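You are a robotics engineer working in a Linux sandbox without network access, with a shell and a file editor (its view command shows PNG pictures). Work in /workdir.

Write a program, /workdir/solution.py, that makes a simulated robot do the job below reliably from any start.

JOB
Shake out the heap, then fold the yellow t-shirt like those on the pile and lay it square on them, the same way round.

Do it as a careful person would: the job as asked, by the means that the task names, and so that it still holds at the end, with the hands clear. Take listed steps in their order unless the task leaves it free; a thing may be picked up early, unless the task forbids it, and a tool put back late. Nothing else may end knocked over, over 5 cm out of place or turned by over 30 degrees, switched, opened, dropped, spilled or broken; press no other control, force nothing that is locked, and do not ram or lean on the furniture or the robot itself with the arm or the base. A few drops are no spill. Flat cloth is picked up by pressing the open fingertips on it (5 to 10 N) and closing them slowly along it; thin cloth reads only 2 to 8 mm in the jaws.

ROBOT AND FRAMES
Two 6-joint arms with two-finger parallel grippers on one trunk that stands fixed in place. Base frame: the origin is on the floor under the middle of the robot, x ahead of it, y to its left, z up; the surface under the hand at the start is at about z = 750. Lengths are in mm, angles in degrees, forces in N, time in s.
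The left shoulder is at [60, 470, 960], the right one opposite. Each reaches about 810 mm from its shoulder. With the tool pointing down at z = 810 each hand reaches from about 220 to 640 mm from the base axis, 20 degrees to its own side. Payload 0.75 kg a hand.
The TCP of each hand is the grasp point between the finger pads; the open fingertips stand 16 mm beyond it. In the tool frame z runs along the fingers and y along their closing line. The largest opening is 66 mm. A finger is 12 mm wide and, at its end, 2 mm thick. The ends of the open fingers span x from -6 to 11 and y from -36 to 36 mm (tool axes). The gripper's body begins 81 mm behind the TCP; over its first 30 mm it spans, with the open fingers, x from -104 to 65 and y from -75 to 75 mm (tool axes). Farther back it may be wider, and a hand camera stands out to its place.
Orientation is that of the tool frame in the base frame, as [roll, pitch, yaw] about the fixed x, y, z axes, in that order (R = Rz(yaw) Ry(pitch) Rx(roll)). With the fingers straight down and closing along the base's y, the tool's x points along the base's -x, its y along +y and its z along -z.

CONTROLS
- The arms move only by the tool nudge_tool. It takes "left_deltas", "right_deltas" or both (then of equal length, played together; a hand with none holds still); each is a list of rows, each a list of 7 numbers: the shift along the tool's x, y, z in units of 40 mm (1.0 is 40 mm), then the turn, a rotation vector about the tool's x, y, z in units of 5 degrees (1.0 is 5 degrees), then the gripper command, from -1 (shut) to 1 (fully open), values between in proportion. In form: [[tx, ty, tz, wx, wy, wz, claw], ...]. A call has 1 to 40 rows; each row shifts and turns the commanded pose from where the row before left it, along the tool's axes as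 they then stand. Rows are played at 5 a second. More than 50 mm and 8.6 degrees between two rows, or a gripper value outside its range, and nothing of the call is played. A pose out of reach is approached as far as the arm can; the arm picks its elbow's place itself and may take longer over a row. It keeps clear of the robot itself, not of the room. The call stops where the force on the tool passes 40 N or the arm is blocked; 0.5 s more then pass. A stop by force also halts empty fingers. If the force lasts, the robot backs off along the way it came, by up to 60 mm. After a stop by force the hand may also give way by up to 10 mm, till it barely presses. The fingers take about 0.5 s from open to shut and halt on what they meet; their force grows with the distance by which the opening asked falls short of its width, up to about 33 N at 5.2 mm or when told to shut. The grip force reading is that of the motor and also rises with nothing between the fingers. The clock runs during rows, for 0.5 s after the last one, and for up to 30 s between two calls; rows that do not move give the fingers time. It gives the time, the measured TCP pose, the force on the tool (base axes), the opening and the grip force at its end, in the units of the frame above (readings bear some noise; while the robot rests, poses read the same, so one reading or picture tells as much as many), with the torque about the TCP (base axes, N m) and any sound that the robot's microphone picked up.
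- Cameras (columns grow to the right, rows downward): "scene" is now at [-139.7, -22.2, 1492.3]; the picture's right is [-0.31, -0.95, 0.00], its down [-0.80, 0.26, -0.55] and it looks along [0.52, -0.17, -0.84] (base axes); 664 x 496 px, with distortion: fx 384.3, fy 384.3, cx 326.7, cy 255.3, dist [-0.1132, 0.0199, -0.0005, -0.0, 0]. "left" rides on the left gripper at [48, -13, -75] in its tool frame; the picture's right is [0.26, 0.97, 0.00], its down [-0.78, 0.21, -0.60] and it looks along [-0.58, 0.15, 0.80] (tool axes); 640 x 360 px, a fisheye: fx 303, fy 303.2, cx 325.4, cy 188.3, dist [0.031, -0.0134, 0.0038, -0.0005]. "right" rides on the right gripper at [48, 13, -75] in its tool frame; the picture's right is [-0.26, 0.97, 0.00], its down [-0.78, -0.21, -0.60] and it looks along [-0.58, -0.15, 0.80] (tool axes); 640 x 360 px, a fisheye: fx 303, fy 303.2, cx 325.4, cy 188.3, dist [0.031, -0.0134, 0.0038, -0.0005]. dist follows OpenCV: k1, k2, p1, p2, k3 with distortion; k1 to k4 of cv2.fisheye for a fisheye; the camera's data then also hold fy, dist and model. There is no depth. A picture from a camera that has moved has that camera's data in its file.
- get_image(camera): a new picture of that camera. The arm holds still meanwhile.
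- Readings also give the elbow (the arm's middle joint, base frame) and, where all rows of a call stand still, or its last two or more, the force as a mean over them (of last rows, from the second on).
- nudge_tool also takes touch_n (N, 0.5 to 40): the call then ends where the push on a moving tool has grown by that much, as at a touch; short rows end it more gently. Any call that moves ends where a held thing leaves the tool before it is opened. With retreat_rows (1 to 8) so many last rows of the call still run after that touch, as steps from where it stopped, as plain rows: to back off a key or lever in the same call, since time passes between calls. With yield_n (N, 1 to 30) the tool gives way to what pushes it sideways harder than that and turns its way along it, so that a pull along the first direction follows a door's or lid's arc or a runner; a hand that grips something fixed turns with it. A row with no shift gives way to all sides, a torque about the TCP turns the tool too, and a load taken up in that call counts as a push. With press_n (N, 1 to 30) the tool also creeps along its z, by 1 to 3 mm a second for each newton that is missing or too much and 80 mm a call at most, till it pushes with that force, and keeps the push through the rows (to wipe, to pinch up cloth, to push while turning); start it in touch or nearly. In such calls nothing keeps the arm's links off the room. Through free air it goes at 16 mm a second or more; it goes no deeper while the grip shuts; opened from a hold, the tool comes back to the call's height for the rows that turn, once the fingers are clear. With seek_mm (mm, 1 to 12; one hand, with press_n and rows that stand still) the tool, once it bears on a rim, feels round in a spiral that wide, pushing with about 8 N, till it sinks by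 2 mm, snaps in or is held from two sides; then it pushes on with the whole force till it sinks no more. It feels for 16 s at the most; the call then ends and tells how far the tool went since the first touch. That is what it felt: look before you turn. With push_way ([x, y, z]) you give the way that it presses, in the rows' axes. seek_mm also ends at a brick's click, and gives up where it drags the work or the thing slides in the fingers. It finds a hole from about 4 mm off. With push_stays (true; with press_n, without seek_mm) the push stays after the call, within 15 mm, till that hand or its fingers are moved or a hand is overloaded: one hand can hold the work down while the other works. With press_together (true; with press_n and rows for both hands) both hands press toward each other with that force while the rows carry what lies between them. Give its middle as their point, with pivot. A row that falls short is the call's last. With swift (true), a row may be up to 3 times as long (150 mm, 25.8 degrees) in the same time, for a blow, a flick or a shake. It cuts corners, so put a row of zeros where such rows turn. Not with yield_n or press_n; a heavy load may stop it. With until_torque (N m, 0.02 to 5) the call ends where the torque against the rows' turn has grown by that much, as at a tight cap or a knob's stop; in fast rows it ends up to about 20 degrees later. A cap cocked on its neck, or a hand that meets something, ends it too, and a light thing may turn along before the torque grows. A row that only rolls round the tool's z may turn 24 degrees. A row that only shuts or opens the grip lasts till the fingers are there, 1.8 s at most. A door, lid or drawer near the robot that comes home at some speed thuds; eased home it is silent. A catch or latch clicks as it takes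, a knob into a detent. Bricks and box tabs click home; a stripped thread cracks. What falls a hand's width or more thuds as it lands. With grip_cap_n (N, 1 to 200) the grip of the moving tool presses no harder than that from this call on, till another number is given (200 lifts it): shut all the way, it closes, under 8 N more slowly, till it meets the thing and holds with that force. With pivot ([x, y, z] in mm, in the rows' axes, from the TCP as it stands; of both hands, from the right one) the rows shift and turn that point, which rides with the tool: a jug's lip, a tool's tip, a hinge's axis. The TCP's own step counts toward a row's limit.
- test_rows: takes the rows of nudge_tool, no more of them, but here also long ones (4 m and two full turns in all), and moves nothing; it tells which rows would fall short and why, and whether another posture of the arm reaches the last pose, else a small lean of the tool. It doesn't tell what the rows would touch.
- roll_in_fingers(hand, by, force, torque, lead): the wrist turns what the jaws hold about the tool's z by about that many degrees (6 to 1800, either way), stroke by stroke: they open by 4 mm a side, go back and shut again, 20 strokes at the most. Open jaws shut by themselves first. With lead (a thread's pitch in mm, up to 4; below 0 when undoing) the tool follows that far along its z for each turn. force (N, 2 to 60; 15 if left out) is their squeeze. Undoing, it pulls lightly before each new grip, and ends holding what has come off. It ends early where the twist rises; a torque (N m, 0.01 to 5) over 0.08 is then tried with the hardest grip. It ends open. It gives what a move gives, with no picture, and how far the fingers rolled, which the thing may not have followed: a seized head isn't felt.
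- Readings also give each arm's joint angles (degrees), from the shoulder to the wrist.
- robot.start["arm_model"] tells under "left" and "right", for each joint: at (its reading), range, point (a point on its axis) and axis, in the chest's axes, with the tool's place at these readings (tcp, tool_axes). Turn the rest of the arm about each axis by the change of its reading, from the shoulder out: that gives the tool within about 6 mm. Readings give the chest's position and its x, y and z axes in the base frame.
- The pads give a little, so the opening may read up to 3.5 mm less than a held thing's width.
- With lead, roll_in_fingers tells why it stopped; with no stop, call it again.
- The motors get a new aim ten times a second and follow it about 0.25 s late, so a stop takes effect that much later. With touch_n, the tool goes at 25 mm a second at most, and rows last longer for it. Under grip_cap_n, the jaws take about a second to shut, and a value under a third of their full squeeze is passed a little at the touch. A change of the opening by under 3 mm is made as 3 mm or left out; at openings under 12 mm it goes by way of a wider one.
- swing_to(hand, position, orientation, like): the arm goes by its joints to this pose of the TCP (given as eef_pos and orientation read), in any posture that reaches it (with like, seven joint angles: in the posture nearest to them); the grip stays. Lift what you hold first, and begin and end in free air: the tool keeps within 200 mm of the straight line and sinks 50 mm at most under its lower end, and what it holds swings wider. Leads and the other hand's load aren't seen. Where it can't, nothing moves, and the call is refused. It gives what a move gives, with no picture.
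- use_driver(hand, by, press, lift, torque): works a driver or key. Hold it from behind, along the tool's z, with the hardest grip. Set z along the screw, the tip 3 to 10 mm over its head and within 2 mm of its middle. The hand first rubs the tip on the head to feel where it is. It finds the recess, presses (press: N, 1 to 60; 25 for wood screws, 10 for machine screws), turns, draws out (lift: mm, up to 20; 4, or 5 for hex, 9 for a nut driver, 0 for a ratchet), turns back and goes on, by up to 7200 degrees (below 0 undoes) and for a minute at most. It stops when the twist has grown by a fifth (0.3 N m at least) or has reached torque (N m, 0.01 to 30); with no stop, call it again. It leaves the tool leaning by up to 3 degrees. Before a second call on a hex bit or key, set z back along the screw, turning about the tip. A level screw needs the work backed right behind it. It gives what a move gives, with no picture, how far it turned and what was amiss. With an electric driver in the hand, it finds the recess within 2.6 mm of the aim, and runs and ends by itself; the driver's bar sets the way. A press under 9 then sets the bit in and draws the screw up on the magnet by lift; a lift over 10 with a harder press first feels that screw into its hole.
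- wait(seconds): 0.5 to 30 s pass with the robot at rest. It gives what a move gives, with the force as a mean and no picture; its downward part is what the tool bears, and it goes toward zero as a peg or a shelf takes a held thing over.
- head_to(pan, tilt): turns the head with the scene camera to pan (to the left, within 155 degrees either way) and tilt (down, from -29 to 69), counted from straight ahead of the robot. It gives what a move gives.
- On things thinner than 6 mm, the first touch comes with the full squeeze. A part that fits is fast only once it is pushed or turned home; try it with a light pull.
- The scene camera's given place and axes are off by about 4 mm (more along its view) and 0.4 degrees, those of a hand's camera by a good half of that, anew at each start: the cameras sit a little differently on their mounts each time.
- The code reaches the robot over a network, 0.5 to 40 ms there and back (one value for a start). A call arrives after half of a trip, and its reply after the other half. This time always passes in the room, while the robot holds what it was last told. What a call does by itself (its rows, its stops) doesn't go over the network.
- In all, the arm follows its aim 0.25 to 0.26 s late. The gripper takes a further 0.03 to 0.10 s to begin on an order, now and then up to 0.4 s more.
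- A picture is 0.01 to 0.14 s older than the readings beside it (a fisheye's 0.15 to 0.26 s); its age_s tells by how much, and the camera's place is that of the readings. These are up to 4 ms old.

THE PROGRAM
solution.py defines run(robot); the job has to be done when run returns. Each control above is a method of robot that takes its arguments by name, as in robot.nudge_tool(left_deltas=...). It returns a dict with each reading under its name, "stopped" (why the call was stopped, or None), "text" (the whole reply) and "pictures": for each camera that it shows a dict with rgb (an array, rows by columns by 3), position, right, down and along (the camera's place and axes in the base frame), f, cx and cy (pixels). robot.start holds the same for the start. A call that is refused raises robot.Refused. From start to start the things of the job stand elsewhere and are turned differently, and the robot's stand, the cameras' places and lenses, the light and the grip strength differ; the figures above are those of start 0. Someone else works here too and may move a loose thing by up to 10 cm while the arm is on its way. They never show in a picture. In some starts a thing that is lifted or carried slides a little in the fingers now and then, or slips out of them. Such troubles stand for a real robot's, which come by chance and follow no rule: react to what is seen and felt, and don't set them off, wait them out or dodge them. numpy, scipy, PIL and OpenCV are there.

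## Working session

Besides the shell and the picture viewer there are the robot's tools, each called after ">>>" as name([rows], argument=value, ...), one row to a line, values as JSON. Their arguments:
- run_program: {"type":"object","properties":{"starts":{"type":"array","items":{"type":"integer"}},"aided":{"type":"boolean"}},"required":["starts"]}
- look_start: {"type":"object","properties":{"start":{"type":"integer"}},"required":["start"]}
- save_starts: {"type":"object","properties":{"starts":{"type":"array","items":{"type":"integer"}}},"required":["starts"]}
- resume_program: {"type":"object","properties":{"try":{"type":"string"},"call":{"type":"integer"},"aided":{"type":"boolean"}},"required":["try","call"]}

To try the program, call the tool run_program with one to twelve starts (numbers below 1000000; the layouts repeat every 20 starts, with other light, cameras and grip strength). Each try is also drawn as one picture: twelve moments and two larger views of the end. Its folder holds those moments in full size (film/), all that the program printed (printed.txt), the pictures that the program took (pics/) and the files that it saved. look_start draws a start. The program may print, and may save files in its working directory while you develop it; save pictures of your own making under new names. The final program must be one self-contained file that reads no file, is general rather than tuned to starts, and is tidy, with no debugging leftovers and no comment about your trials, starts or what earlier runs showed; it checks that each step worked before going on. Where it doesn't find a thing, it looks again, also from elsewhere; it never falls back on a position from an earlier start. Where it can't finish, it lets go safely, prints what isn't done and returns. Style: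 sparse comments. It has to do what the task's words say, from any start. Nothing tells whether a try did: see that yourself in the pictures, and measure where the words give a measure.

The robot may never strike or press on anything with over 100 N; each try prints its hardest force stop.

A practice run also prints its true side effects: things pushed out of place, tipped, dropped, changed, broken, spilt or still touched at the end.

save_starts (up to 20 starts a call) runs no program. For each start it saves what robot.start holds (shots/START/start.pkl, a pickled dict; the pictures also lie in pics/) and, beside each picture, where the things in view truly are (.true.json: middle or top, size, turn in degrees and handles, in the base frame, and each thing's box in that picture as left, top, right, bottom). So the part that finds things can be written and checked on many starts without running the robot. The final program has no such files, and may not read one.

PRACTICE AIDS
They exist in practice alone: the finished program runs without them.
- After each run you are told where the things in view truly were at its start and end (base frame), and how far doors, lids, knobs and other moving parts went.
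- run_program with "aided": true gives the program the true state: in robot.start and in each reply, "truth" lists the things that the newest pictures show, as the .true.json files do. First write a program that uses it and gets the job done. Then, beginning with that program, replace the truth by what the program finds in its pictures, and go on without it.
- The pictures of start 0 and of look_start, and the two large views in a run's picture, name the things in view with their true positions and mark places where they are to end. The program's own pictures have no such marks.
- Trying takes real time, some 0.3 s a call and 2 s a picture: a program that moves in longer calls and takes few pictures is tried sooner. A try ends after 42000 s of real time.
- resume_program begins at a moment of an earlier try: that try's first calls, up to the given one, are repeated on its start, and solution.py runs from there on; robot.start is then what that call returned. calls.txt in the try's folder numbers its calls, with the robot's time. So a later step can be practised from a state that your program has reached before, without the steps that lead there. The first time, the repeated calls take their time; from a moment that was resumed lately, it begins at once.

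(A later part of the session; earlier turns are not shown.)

View /workdir/tmp/o.png

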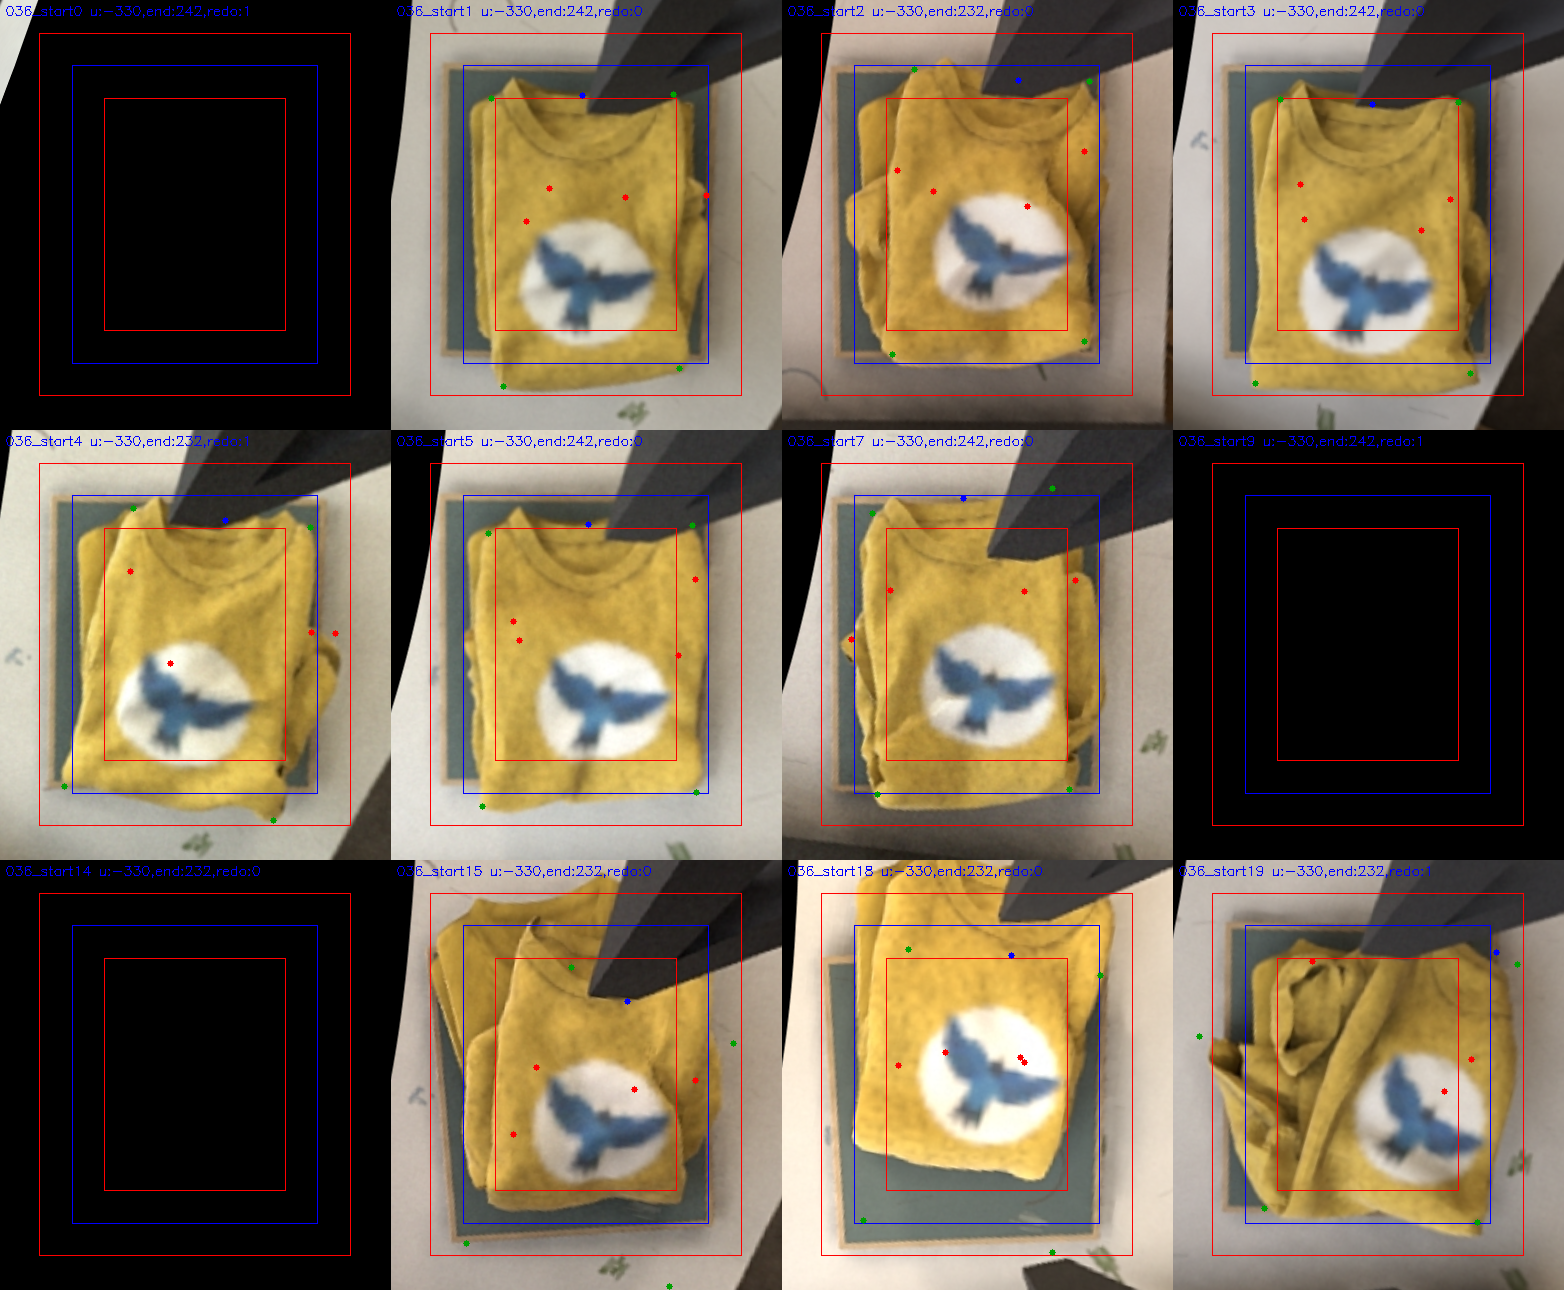

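```bash
cd /workdir; for s in 2 15 18; do echo "=== $s"; awk '/^neat/{f=1} f' runs/036_start$s/log.txt | grep -v "^    T " | cut -c1-200 | grep -v "^    [lr] .*w 4[56]\.[0-9] q" | awk '/turn_onto_pile/{skip=1} /slide_board|push_back|stroke/{skip=0} !skip' | head -120; done
```

```text
=== 2
neat 232.6 [[85, 90, 92, 92, 92, 93, 93, 93, 92, 90], [83, 84, 88, 88, 90, 90, 91, 91, 91, 90]]
#93 get_image survey<slide_board<bring_near.s dt 1 22:40 clock None stop None
board [ 430. -336.  -31.] true [ 427. -331.  -31.]
goal [ 430. -336.  -31.] plan (array([ 437., -480.,   59.]), array([ 538., -347.,   87.]), ('right', 14))
#94 nudge_tool stroke<slide_board<bring_near dt 8 22:40 clock 111.3 stop None
    r [427, -497, 754] lag [3, 4, 1] F [2, -1, 3] w 65.9 q [28, 33, -94]
#95 nudge_tool stroke<slide_board<bring_near dt 12 22:41 clock 114.6 stop None
    r [537, -353, 753] lag [0, -3, 0] F [-10, -3, 4] w 65.9 q [19, 51, -90]
#96 nudge_tool stroke<slide_board<bring_near dt 5 22:41 clock 116.2 stop None
    r [530, -376, 918] lag [-5, 6, -13] F [0, 1, -5] w 65.9 q [16, 75, -86]
#97 nudge_tool park<stroke<slide_board dt 3 22:41 clock 117.5 stop None
#98 get_image survey<slide_board<bring_near.s dt 1 22:41 clock None stop None
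board [ 466.  -229.    -5.5] true [ 463. -223.   -5.]
goal [ 430. -336.  -31.] plan (array([ 595., -241.,  174.]), array([ 556., -238.,  174.]), ('right', 0))
#99 nudge_tool stroke<slide_board<bring_near dt 9 22:41 clock 121.7 stop None
    TEXT right hand out of reach, approached as far as the arm can: row 16 (row 16: joint 2 at its end (1 is at the shoulder); short by 9.0 mm and 0.0 degrees)
    r [618, -238, 780] lag [-1, 6, 27] F [-6, -2, 2] w 64.0 q [1, 88, 28]
#100 nudge_tool stroke<slide_board<bring_near dt 2 22:41 clock 122.4 stop None
    r [618, -241, 755] lag [-1, 2, 2] F [1, 1, 3] w 64.0 q [0, 84, 28]
#101 nudge_tool stroke<slide_board<bring_near dt 5 22:41 clock 123.8 stop None
    r [566, -250, 751] lag [7, -12, -2] F [18, 6, -1] w 64.0 q [0, 65, 30]
#102 nudge_tool stroke<slide_board<bring_near dt 5 22:41 clock 124.5 stop None
    r [559, -250, 751] lag [8, -13, -2] F [18, 4, -1] w 64.0 q [0, 63, 31]
#103 nudge_tool stroke<slide_board<bring_near dt 5 22:41 clock 126.2 stop None
    r [580, -242, 923] lag [-2, -2, -8] F [14, 6, 1] w 64.0 q [-1, 96, 30]
#104 swing_to park<stroke<slide_board dt 5 22:41 clock 128.5 stop None
    r [290, -499, 1026] lag [-292, -259, 95] F [5, 1, 4] w 64.0 q [0, 88, -17]
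#105 nudge_tool park<stroke<slide_board dt 2 22:41 clock 129.4 stop None
#106 get_image survey<slide_board<bring_near.s dt 1 22:41 clock None stop None
board [ 422.  -227.    -7.5] true [ 419. -221.   -7.]
goal [ 430. -336.  -31.] plan (array([ 559., -181.,  172.]), array([ 500., -157.,  182.]), ('right', 0))
#107 nudge_tool stroke<slide_board<bring_near dt 10 22:41 clock 133.8 stop None
    r [580, -183, 750] lag [-3, 0, -3] F [-13, -7, 7] w 64.0 q [0, 81, 36]
#108 nudge_tool stroke<slide_board<bring_near dt 8 22:42 clock 135.8 stop None
    r [522, -175, 751] lag [18, -18, -2] F [13, 2, 5] w 64.0 q [-1, 63, 34]
#109 nudge_tool stroke<slide_board<bring_near dt 4 22:42 clock 136.5 stop None
    r [501, -171, 750] lag [16, -14, -3] F [16, 4, 4] w 64.0 q [-1, 61, 34]
#110 nudge_tool stroke<slide_board<bring_near dt 6 22:42 clock 138.1 stop None
    r [512, -157, 908] lag [-6, 0, -23] F [-3, 0, -4] w 64.0 q [0, 94, 33]
#111 nudge_tool park<stroke<slide_board dt 4 22:42 clock 139.7 stop None
#112 get_image survey<slide_board<bring_near.s dt 1 22:42 clock None stop None
board [ 362.  -229.     0.5] true [ 359. -224.    1.]
#133 get_image survey<slide_board<push_back.s dt 1 22:53 clock None stop None
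board [ 362.  -229.     0.5] true [ 359. -224.    1.]
goal [ 430. -336.  -31.] plan (array([ 361., -109.,  270.]), array([ 362., -219.,  270.]), ('right', 14))
#134 nudge_tool stroke<slide_board<push_back dt 9 22:53 clock 169.4 stop None
    r [359, -87, 752] lag [-2, -2, -1] F [-2, -4, 10] w 63.8 q [-8, 74, -32]
#135 nudge_tool stroke<slide_board<push_back dt 28 22:53 clock 171.6 stop None
    r [360, -205, 752] lag [-2, 11, -1] F [5, 10, 8] w 63.8 q [-12, 56, -37]
#136 nudge_tool stroke<slide_board<push_back dt 17 22:53 clock 172.3 stop None
    r [360, -217, 752] lag [-2, 11, -1] F [4, 9, 7] w 63.8 q [-12, 55, -38]
#137 nudge_tool stroke<slide_board<push_back dt 12 22:54 clock 173.8 stop None
    r [359, -199, 914] lag [-2, -3, -17] F [1, -2, -5] w 63.8 q [-10, 84, -41]
#138 nudge_tool park<stroke<slide_board dt 3 22:54 clock 175.1 stop None
#139 get_image survey<slide_board<push_back.s dt 2 22:54 clock None stop None
board [ 364.  -348.     0.5] true [ 361. -342.    1.]
goal [ 430. -336.  -31.] plan None
Not done: the pile is not back in its place
Traceback (most recent call last):
  File "solution.py", line 1199, in run
    step()
    ~~~~^^
  File "solution.py", line 794, in push_back
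    raise Trouble('the pile is not back in its place')
<run_path>.Trouble: the pile is not back in its place

#140 nudge_tool withdraw<set_down dt 3 22:54 clock 176.3 stop None
    l [285, 499, 1025] lag [-5, -1, -9] F [-4, -2, -4] w 31.7 q [1, 87, -19]
    r [288, -498, 1027] lag [-2, 2, -7] F [1, 0, -4] w 31.9 q [0, 88, -17]
#141 nudge_tool park<withdraw<set_down dt 3 22:54 clock 177.5 stop None
#142 get_image survey<check_pile.s dt 1 22:54 clock None stop None
board [ 364.  -348.     0.5] true [ 361. -342.    1.]
#143 nudge_tool check_pile dt 4 22:54 clock 179.3 stop None
    r [351, -324, 1123] lag [0, -5, -6] F [-7, -3, -6] w 65.9 q [16, 99, 109]
#144 get_image check_pile.r dt 2 22:54 clock None stop None
#145 nudge_tool park<check_pile dt 4 22:54 clock 180.9 stop None
size [236. 326.] print 2076
Not done: the shirt does not lie square on the pile
Traceback (most recent call last):
  File "solution.py", line 1199, in run
    step()
    ~~~~^^
  File "solution.py", line 1167, in check_pile
    raise Trouble('the shirt does not lie square on the pile')
<run_path>.Trouble: the shirt does not lie square on the pile

#146 nudge_tool withdraw<set_down dt 3 22:54 clock 181.9 stop None
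    l [287, 500, 1028] lag [-3, 0, -6] F [-5, -1, -5] w 31.7 q [1, 88, -19]
    r [289, -501, 1028] lag [-1, -1, -6] F [2, 0, -3] w 31.5 q [0, 88, -17]
#147 nudge_tool park<withdraw<set_down dt 2 22:54 clock 183.1 stop None
#148 get_image inspect.s dt 1 22:54 clock None stop None
END folded t-shirt [361.0, -344.0, 793.0] -89.0
END folded t-shirt [363.0, -342.0, 772.0] -90.0
END shirt board [361.0, -342.0, 756.0] -89.0
=== 15
neat 243.0 [[80, 92, 99, 98, 96, 96, 97, 97, 99, 96], [87, 91, 93, 94, 94, 94, 95, 95, 95, 95]]
#133 get_image survey<slide_board<bring_near.s dt 1 22:52 clock None stop None
board [ 388. -343.   19.] true [ 397. -337.   20.]
goal [ 477.  -306.    29.5] plan (array([ 291., -461.,   19.]), array([ 403., -448.,   37.]), ('right', 0))
#134 nudge_tool stroke<slide_board<bring_near dt 8 22:52 clock 163.7 stop None
    r [267, -468, 751] lag [-2, 1, -2] F [0, -1, 10] w 65.8 q [0, 20, -19]
#135 nudge_tool stroke<slide_board<bring_near dt 5 22:52 clock 165.1 stop stopped in row 1 (right hand): the force on the tool changed by as much as was asked; the commanded pose now lies on the row's
    TEXT stopped in row 1 (right hand): the force on the tool changed by as much as was asked; the commanded pose now lies on the row's line, as far along as the tool got
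    r [268, -468, 751] lag [-133, -19, -2] F [0, -1, 11] w 65.5 q [0, 22, -17]
#136 nudge_tool stroke<slide_board<bring_near dt 2 22:52 clock 165.8 stop None
    r [268, -467, 753] lag [0, 1, -4] F [5, -1, -4] w 65.7 q [0, 21, -20]
#137 nudge_tool stroke<slide_board<bring_near dt 11 22:52 clock 168.4 stop stopped in row 3 (right hand): the force on the tool changed by as much as was asked; the commanded pose now lies on the row'
    TEXT stopped in row 3 (right hand): the force on the tool changed by as much as was asked; the commanded pose now lies on the row's line, as far along as the tool got
    r [299, -461, 755] lag [-102, -12, -2] F [3, -1, 1] w 65.7 q [0, 25, -21]
#138 nudge_tool stroke<slide_board<bring_near dt 4 22:52 clock 169.1 stop None
    r [300, -461, 760] lag [1, 0, -1] F [4, -1, -6] w 65.7 q [0, 25, -21]
#139 nudge_tool stroke<slide_board<bring_near dt 27 22:53 clock 174.0 stop None
    r [397, -452, 764] lag [-4, -2, 3] F [-10, -2, 6] w 65.8 q [0, 36, -33]
#140 nudge_tool stroke<slide_board<bring_near dt 5 22:53 clock 174.7 stop None
    r [401, -450, 764] lag [-4, -3, 3] F [-7, -2, 4] w 65.5 q [0, 37, -33]
#141 nudge_tool stroke<slide_board<bring_near dt 5 22:53 clock 176.2 stop None
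    r [374, -461, 932] lag [-5, 5, -7] F [0, 2, -4] w 65.7 q [0, 68, -35]
#142 swing_to park<stroke<slide_board dt 3 22:53 clock 177.3 stop None
    r [292, -499, 1026] lag [-88, -33, 87] F [5, 0, 2] w 65.7 q [0, 87, -18]
#143 nudge_tool park<stroke<slide_board dt 2 22:53 clock 178.3 stop None
#144 get_image survey<slide_board<bring_near.s dt 1 22:53 clock None stop None
board [ 430.  -327.    22.5] true [ 412. -333.   23.]
goal [ 477.  -306.    29.5] plan (array([ 476., -438.,  112.]), array([ 449., -373.,  112.]), ('right', 14))
#145 nudge_tool stroke<slide_board<bring_near dt 9 22:53 clock 182.4 stop None
    r [484, -461, 751] lag [-2, -1, -2] F [1, -1, 5] w 63.4 q [15, 55, 53]
#146 nudge_tool stroke<slide_board<bring_near dt 7 22:53 clock 184.2 stop None
    r [457, -400, 751] lag [7, -24, -2] F [8, -9, 6] w 65.8 q [18, 48, 60]
#147 nudge_tool stroke<slide_board<bring_near dt 4 22:53 clock 184.9 stop None
    r [452, -388, 751] lag [9, -30, -2] F [8, -11, 5] w 65.8 q [18, 47, 62]
#148 nudge_tool stroke<slide_board<bring_near dt 6 22:53 clock 186.4 stop None
    r [447, -386, 915] lag [-8, 1, -16] F [0, 0, -4] w 66.0 q [14, 76, 68]
#149 nudge_tool park<stroke<slide_board dt 3 22:53 clock 187.8 stop None
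#150 get_image survey<slide_board<bring_near.s dt 2 22:54 clock None stop None
board [ 410. -259.   18.] true [ 388. -264.   18.]
#171 get_image survey<slide_board<push_back.s dt 1 23:06 clock None stop None
board [ 380. -269.   18.] true [ 388. -264.   18.]
goal [ 477.  -306.    29.5] plan (array([ 282., -175.,  288.]), array([ 295., -275.,  303.]), ('right', 14))
#172 nudge_tool stroke<slide_board<push_back dt 12 23:06 clock 224.4 stop None
    r [274, -153, 752] lag [-1, -1, -1] F [0, -1, 10] w 65.8 q [-12, 54, -38]
#173 nudge_tool stroke<slide_board<push_back dt 40 23:07 clock 226.9 stop None
    r [286, -258, 752] lag [-8, 14, -1] F [-1, 12, 4] w 65.5 q [-21, 38, -54]
#174 nudge_tool stroke<slide_board<push_back dt 17 23:07 clock 227.6 stop None
    r [293, -272, 752] lag [-10, 14, -1] F [-2, 11, 5] w 65.5 q [-22, 36, -56]
#175 nudge_tool stroke<slide_board<push_back dt 27 23:07 clock 229.2 stop None
    r [280, -263, 920] lag [-5, -4, -11] F [0, -1, -4] w 65.7 q [-14, 71, -64]
#176 nudge_tool park<stroke<slide_board dt 5 23:07 clock 230.7 stop None
#177 get_image survey<slide_board<push_back.s dt 1 23:07 clock None stop None
board [ 418.  -347.    32.5] true [ 427. -341.   33.]
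goal [ 477.  -306.    29.5] plan (array([ 300., -403.,   32.]), array([ 357., -361.,   29.]), ('right', 0))
#178 nudge_tool stroke<slide_board<push_back dt 7 23:08 clock 233.4 stop None
    r [278, -416, 753] lag [-1, 1, 0] F [2, 0, 2] w 66.0 q [0, 23, -18]
#179 nudge_tool stroke<slide_board<push_back dt 4 23:08 clock 234.8 stop stopped in row 1 (right hand): the force on the tool changed by as much as was asked; the commanded pose now lies on the row's 
    TEXT stopped in row 1 (right hand): the force on the tool changed by as much as was asked; the commanded pose now lies on the row's line, as far along as the tool got
    r [278, -416, 751] lag [-76, -54, -2] F [1, 1, 6] w 66.0 q [0, 24, -17]
#180 nudge_tool stroke<slide_board<push_back dt 2 23:08 clock 235.6 stop None
    r [279, -415, 755] lag [1, 1, -2] F [5, 1, -4] w 66.0 q [0, 22, -19]
#181 nudge_tool stroke<slide_board<push_back dt 31 23:08 clock 238.0 stop stopped in row 3 (right hand): the force on the tool changed by as much as was asked; the commanded pose now lies on the row's
    TEXT stopped in row 3 (right hand): the force on the tool changed by as much as was asked; the commanded pose now lies on the row's line, as far along as the tool got
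    r [303, -400, 756] lag [-51, -37, -1] F [3, 1, 1] w 66.0 q [0, 26, -17]
#182 nudge_tool stroke<slide_board<push_back dt 17 23:09 clock 238.8 stop None
    r [303, -400, 760] lag [0, 0, -3] F [4, 2, -6] w 66.0 q [0, 26, -16]
#183 nudge_tool stroke<slide_board<push_back dt 79 23:10 clock 242.1 stop stopped in row 5 (right hand): the force on the tool changed by as much as was asked; the commanded pose now lies on the row's
    TEXT stopped in row 5 (right hand): the force on the tool changed by as much as was asked; the commanded pose now lies on the row's line, as far along as the tool got
    r [343, -372, 763] lag [-11, -10, 0] F [2, 1, 4] w 66.0 q [0, 34, -9]
#184 nudge_tool stroke<slide_board<push_back dt 24 23:10 clock 243.7 stop None
    r [311, -387, 933] lag [-4, 1, -7] F [-1, 1, -4] w 66.0 q [0, 69, -10]
#185 swing_to park<stroke<slide_board dt 4 23:10 clock 244.9 stop None
    r [288, -498, 1021] lag [-27, -110, 81] F [0, 1, -5] w 66.0 q [0, 87, -17]
#186 nudge_tool park<stroke<slide_board dt 2 23:10 clock 245.8 stop None
#187 get_image survey<slide_board<push_back.s dt 1 23:10 clock None stop None
board [ 426. -340.   31.] true [ 434. -334.   31.]
goal [ 477.  -306.    29.5] plan (array([ 315., -407.,   31.]), array([ 366., -376.,   31.]), ('right', 14))
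#188 nudge_tool stroke<slide_board<push_back dt 8 23:10 clock 248.7 stop None
    r [294, -419, 753] lag [0, 0, 0] F [1, 0, 1] w 65.5 q [49, 8, -72]
#189 nudge_tool stroke<slide_board<push_back dt 4 23:11 clock 250.0 stop stopped in row 1 (right hand): the force on the tool changed by as much as was asked; the commanded pose now lies on the row's 
    TEXT stopped in row 1 (right hand): the force on the tool changed by as much as was asked; the commanded pose now lies on the row's line, as far along as the tool got
    r [295, -419, 753] lag [-68, -42, 0] F [-5, -2, 10] w 65.4 q [46, 8, -68]
#190 nudge_tool stroke<slide_board<push_back dt 3 23:11 clock 250.8 stop None
    r [294, -418, 754] lag [-1, 1, -5] F [4, 1, -3] w 65.5 q [44, 8, -68]
#191 nudge_tool stroke<slide_board<push_back dt 48 23:11 clock 254.7 stop None
    r [354, -380, 754] lag [-10, -2, -5] F [-9, -5, 3] w 65.5 q [17, 14, -34]
#192 nudge_tool stroke<slide_board<push_back dt 13 23:12 clock 255.6 stop None
    r [362, -375, 754] lag [-10, -3, -5] F [-11, -6, 4] w 65.5 q [16, 15, -32]
#193 nudge_tool stroke<slide_board<push_back dt 12 23:12 clock 257.2 stop None
    r [337, -385, 927] lag [-7, 4, -9] F [-1, 1, -5] w 65.5 q [6, 53, -22]
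#194 swing_to park<stroke<slide_board dt 3 23:12 clock 258.6 stop None
    r [288, -498, 1022] lag [-56, -109, 85] F [-1, 1, -4] w 65.5 q [0, 87, -18]
#195 nudge_tool park<stroke<slide_board dt 2 23:12 clock 259.7 stop None
#196 get_image survey<slide_board<push_back.s dt 1 23:12 clock None stop None
board [ 471. -317.   28.] true [ 478. -311.   28.]
#197 get_image survey<check_pile.s dt 1 23:12 clock None stop None
board [ 471. -317.   28.] true [ 478. -311.   28.]
#198 nudge_tool check_pile dt 3 23:12 clock 261.4 stop None
    r [452, -298, 1125] lag [6, 0, -5] F [-12, -4, -8] w 65.8 q [17, 115, 85]
#199 get_image check_pile.r dt 1 23:12 clock None stop None
#200 nudge_tool park<check_pile dt 3 23:12 clock 262.6 stop None
size [214.8 421.4] print 1978
Not done: the shirt does not lie square on the pile
Traceback (most recent call last):
  File "solution.py", line 1199, in run
    step()
    ~~~~^^
  File "solution.py", line 1167, in check_pile
    raise Trouble('the shirt does not lie square on the pile')
<run_path>.Trouble: the shirt does not lie square on the pile

#201 nudge_tool withdraw<set_down dt 2 23:12 clock 263.6 stop None
    l [286, 495, 1030] lag [-4, -5, -4] F [-1, 0, -4] w 32.4 q [1, 89, -18]
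    r [287, -498, 1026] lag [-3, 2, -8] F [-1, 1, -4] w 32.2 q [0, 88, -17]
#202 nudge_tool park<withdraw<set_down dt 3 23:12 clock 264.8 stop None
#203 get_image inspect.s dt 1 23:12 clock None stop None
END shirt board [478.0, -311.0, 756.0] -62.0
END folded t-shirt [523.0, -282.0, 793.0] -54.0
END folded t-shirt [515.0, -283.0, 772.0] -50.0
=== 18
neat 239.0 [[84, 84, 82, 81, 81, 80, 80, 81, 82, 82], [78, 80, 80, 79, 80, 80, 81, 81, 82, 82]]
#93 get_image survey<slide_board<bring_near.s dt 1 22:45 clock None stop None
board [ 510.  -325.   -17.5] true [ 503. -329.  -17.]
goal [ 510.  -325.   -17.5] plan (array([ 634., -364.,  162.]), array([ 539., -334.,  162.]), ('right', 0))
#94 nudge_tool stroke<slide_board<bring_near dt 7 22:45 clock 118.2 stop stopped in row 14 (right hand): the force on the tool passed its limit at 40 N (the readings are from after the stop); the comm
    TEXT right hand out of reach, approached as far as the arm can: row 13 (row 13: joint 2 at its end (1 is at the shoulder); short by 12.0 mm and 1.0 degrees)
    TEXT stops so far: 1, the hardest at 40 N
    TEXT stopped in row 14 (right hand): the force on the tool passed its limit at 40 N (the readings are from after the stop); the commanded pose is now the measured one
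    r [663, -363, 848] lag [6, 8, 95] F [-4, 0, 3] w 65.9 q [0, 92, 28]
#95 nudge_tool stroke<slide_board<bring_near dt 8 22:45 clock 120.8 stop None
    TEXT stops so far: 1, the hardest at 40 N
    r [552, -347, 752] lag [10, -12, -1] F [14, 0, 1] w 65.9 q [-1, 54, 33]
#96 nudge_tool stroke<slide_board<bring_near dt 3 22:45 clock 121.5 stop None
    TEXT stops so far: 1, the hardest at 40 N
    r [540, -344, 752] lag [11, -13, -1] F [13, 0, 0] w 65.9 q [-1, 53, 34]
#97 nudge_tool stroke<slide_board<bring_near dt 4 22:45 clock 123.0 stop None
    TEXT stops so far: 1, the hardest at 40 N
    r [555, -339, 915] lag [-5, 1, -16] F [0, 1, -5] w 65.9 q [0, 82, 32]
#98 swing_to park<stroke<slide_board dt 4 22:45 clock 124.8 stop None
    TEXT stops so far: 1, the hardest at 40 N
    r [291, -499, 1026] lag [-268, -158, 95] F [6, 1, 2] w 65.9 q [0, 88, -17]
#99 nudge_tool park<stroke<slide_board dt 2 22:45 clock 125.8 stop None
    TEXT stops so far: 1, the hardest at 40 N
#100 get_image survey<slide_board<bring_near.s dt 1 22:45 clock None stop None
board [ 412.  -297.   -19.5] true [ 404. -302.  -19.]
goal [ 510.  -325.   -17.5] plan (array([ 447., -437.,   70.]), array([ 513., -314.,   93.]), ('right', 14))
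#101 nudge_tool stroke<slide_board<bring_near dt 9 22:45 clock 130.0 stop None
    TEXT stops so far: 1, the hardest at 40 N
    r [439, -460, 754] lag [-1, -1, 1] F [-5, 0, 16] w 64.6 q [24, 36, -96]
#102 nudge_tool stroke<slide_board<bring_near dt 2 22:46 clock 131.2 stop stopped in row 4 (right hand): the force on the tool passed its limit at 50 N (the readings are from after the stop); the comm
    TEXT stops so far: 2, the hardest at 50 N
    TEXT stopped in row 4 (right hand): the force on the tool passed its limit at 50 N (the readings are from after the stop); the commanded pose is now the measured one
    r [442, -458, 755] lag [-71, -142, 2] F [3, 0, 6] w 65.0 q [22, 38, -92]
#103 nudge_tool stroke<slide_board<bring_near dt 1 22:46 clock 131.9 stop None
    TEXT stops so far: 2, the hardest at 50 N
    r [441, -459, 755] lag [-1, -1, -5] F [7, -1, -5] w 65.9 q [22, 36, -94]
#104 nudge_tool stroke<slide_board<bring_near dt 12 22:46 clock 134.9 stop None
    TEXT stops so far: 2, the hardest at 50 N
    r [516, -333, 761] lag [3, -17, 0] F [-9, -6, 4] w 65.9 q [17, 50, -92]
#105 nudge_tool stroke<slide_board<bring_near dt 4 22:46 clock 135.6 stop None
    TEXT stops so far: 2, the hardest at 50 N
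    r [517, -318, 762] lag [5, -18, 1] F [-6, -7, 5] w 65.9 q [17, 50, -90]
#106 nudge_tool stroke<slide_board<bring_near dt 6 22:46 clock 137.1 stop None
    TEXT stops so far: 2, the hardest at 50 N
    r [508, -329, 924] lag [-6, 2, -15] F [0, 0, -4] w 65.9 q [14, 75, -86]
#107 swing_to park<stroke<slide_board dt 4 22:46 clock 138.7 stop None
    TEXT stops so far: 2, the hardest at 50 N
    r [291, -498, 1026] lag [-223, -167, 87] F [6, 0, 2] w 65.9 q [0, 88, -18]
#108 nudge_tool park<stroke<slide_board dt 2 22:46 clock 139.7 stop None
    TEXT stops so far: 2, the hardest at 50 N
#109 get_image survey<slide_board<bring_near.s dt 1 22:46 clock None stop None
board [ 428. -199.    3.] true [ 420. -202.    4.]
#131 get_image survey<slide_board<push_back.s dt 2 22:59 clock None stop None
board [ 428. -199.    3.] true [ 420. -202.    4.]
goal [ 510.  -325.   -17.5] plan (array([470., -77., 273.]), array([ 491., -190.,  259.]), ('right', 0))
#132 nudge_tool stroke<slide_board<push_back dt 12 22:59 clock 171.5 stop None
    TEXT stops so far: 2, the hardest at 50 N
    r [465, -53, 749] lag [-4, -1, -4] F [6, 6, 9] w 63.4 q [0, 75, -47]
#133 nudge_tool stroke<slide_board<push_back dt 32 23:00 clock 173.4 stop None
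    TEXT stops so far: 2, the hardest at 50 N
    r [479, -161, 750] lag [-12, 25, -3] F [7, 14, 3] w 63.7 q [1, 58, -46]
#134 nudge_tool stroke<slide_board<push_back dt 14 23:00 clock 174.2 stop None
    TEXT stops so far: 2, the hardest at 50 N
    r [478, -183, 750] lag [-10, 23, -3] F [9, 14, 3] w 64.0 q [1, 56, -47]
#135 nudge_tool stroke<slide_board<push_back dt 22 23:00 clock 175.7 stop None
    TEXT stops so far: 2, the hardest at 50 N
    r [490, -181, 908] lag [-3, -6, -23] F [1, 0, -4] w 64.0 q [0, 86, -45]
#136 nudge_tool park<stroke<slide_board dt 3 23:00 clock 176.9 stop None
    TEXT stops so far: 2, the hardest at 50 N
#137 get_image survey<slide_board<push_back.s dt 1 23:00 clock None stop None
board [ 412. -306.  -11.] true [ 404. -309.  -11.]
goal [ 510.  -325.   -17.5] plan (array([ 287., -265.,  -11.]), array([ 388., -279.,  -16.]), ('right', 0))
#138 nudge_tool stroke<slide_board<push_back dt 26 23:01 clock 180.2 stop None
    TEXT stops so far: 2, the hardest at 50 N
    r [264, -262, 753] lag [0, -1, 0] F [1, 1, 4] w 65.9 q [0, 30, 56]
#139 nudge_tool stroke<slide_board<push_back dt 50 23:02 clock 182.2 stop stopped in row 2 (right hand): the force on the tool changed by as much as was asked; the commanded pose now lies on the row's
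    TEXT stops so far: 2, the hardest at 50 N
    TEXT stopped in row 2 (right hand): the force on the tool changed by as much as was asked; the commanded pose now lies on the row's line, as far along as the tool got
    r [273, -264, 751] lag [-113, 14, -2] F [2, 1, 1] w 65.9 q [1, 32, 52]
#140 nudge_tool stroke<slide_board<push_back dt 15 23:02 clock 182.9 stop None
    TEXT stops so far: 2, the hardest at 50 N
    r [273, -265, 755] lag [0, -2, -2] F [5, 3, -5] w 65.9 q [0, 31, 55]
#141 nudge_tool stroke<slide_board<push_back dt 41 23:03 clock 184.8 stop stopped in row 2 (right hand): the force on the tool changed by as much as was asked; the commanded pose now lies on the row's
    TEXT stops so far: 2, the hardest at 50 N
    TEXT stopped in row 2 (right hand): the force on the tool changed by as much as was asked; the commanded pose now lies on the row's line, as far along as the tool got
    r [282, -267, 755] lag [-104, 11, -2] F [5, 3, -5] w 65.9 q [0, 32, 53]
#142 nudge_tool stroke<slide_board<push_back dt 17 23:03 clock 185.5 stop None
    TEXT stops so far: 2, the hardest at 50 N
    r [282, -267, 760] lag [0, 0, 0] F [6, 4, -4] w 65.9 q [0, 31, 56]
#143 nudge_tool stroke<slide_board<push_back dt 119 23:05 clock 190.6 stop stopped in row 6 (right hand): the force on the tool changed by as much as was asked; the commanded pose now lies on the row'
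    TEXT stops so far: 2, the hardest at 50 N
    TEXT stopped in row 6 (right hand): the force on the tool changed by as much as was asked; the commanded pose now lies on the row's line, as far along as the tool got
    r [374, -272, 765] lag [-12, 6, 5] F [3, 3, -1] w 65.9 q [1, 40, 47]
#144 nudge_tool stroke<slide_board<push_back dt 26 23:05 clock 192.1 stop None
    TEXT stops so far: 2, the hardest at 50 N
    r [341, -267, 936] lag [-2, -4, -7] F [0, -1, -4] w 65.9 q [0, 70, 51]
#145 swing_to park<stroke<slide_board dt 3 23:05 clock 193.7 stop None
    TEXT stops so far: 2, the hardest at 50 N
    r [291, -499, 1026] lag [-52, -236, 83] F [6, 1, 2] w 65.9 q [0, 87, -17]
#146 nudge_tool park<stroke<slide_board dt 2 23:05 clock 194.6 stop None
    TEXT stops so far: 2, the hardest at 50 N
#147 get_image survey<slide_board<push_back.s dt 1 23:05 clock None stop None
board None true [ 414. -310.  -12.]
#148 head_to survey<slide_board<push_back dt 3 23:05 clock 196.0 stop None
    TEXT stops so far: 2, the hardest at 50 N
#149 get_image survey<slide_board<push_back.s dt 1 23:05 clock None stop None
board [ 489. -318.   -8.] true [ 414. -310.  -12.]
goal [ 510.  -325.   -17.5] plan (array([ 371., -221.,   -8.]), array([ 399., -215.,  -13.]), ('right', 14))
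#150 nudge_tool stroke<slide_board<push_back dt 15 23:06 clock 199.5 stop None
    TEXT stops so far: 2, the hardest at 50 N
    r [349, -219, 763] lag [1, -2, 10] F [-10, -9, 35] w 63.0 q [-24, 30, 76]
#151 nudge_tool stroke<slide_board<push_back dt 11 23:06 clock 200.5 stop stopped in row 1 (right hand): the force on the tool passed its limit at 40 N (the readings are from after the stop); the comm
    TEXT stops so far: 3, the hardest at 50 N
    TEXT stopped in row 1 (right hand): the force on the tool passed its limit at 40 N (the readings are from after the stop); the commanded pose is now the measured one
    r [349, -219, 764] lag [-47, -5, 11] F [-2, -1, 8] w 64.6 q [-24, 31, 76]
#152 nudge_tool stroke<slide_board<push_back dt 14 23:06 clock 202.0 stop None
    TEXT stops so far: 3, the hardest at 50 N
    r [315, -216, 933] lag [-3, -3, -9] F [0, 0, -5] w 65.9 q [-15, 61, 67]
#153 swing_to park<stroke<slide_board dt 5 23:06 clock 203.9 stop None
    TEXT stops so far: 3, the hardest at 50 N
```

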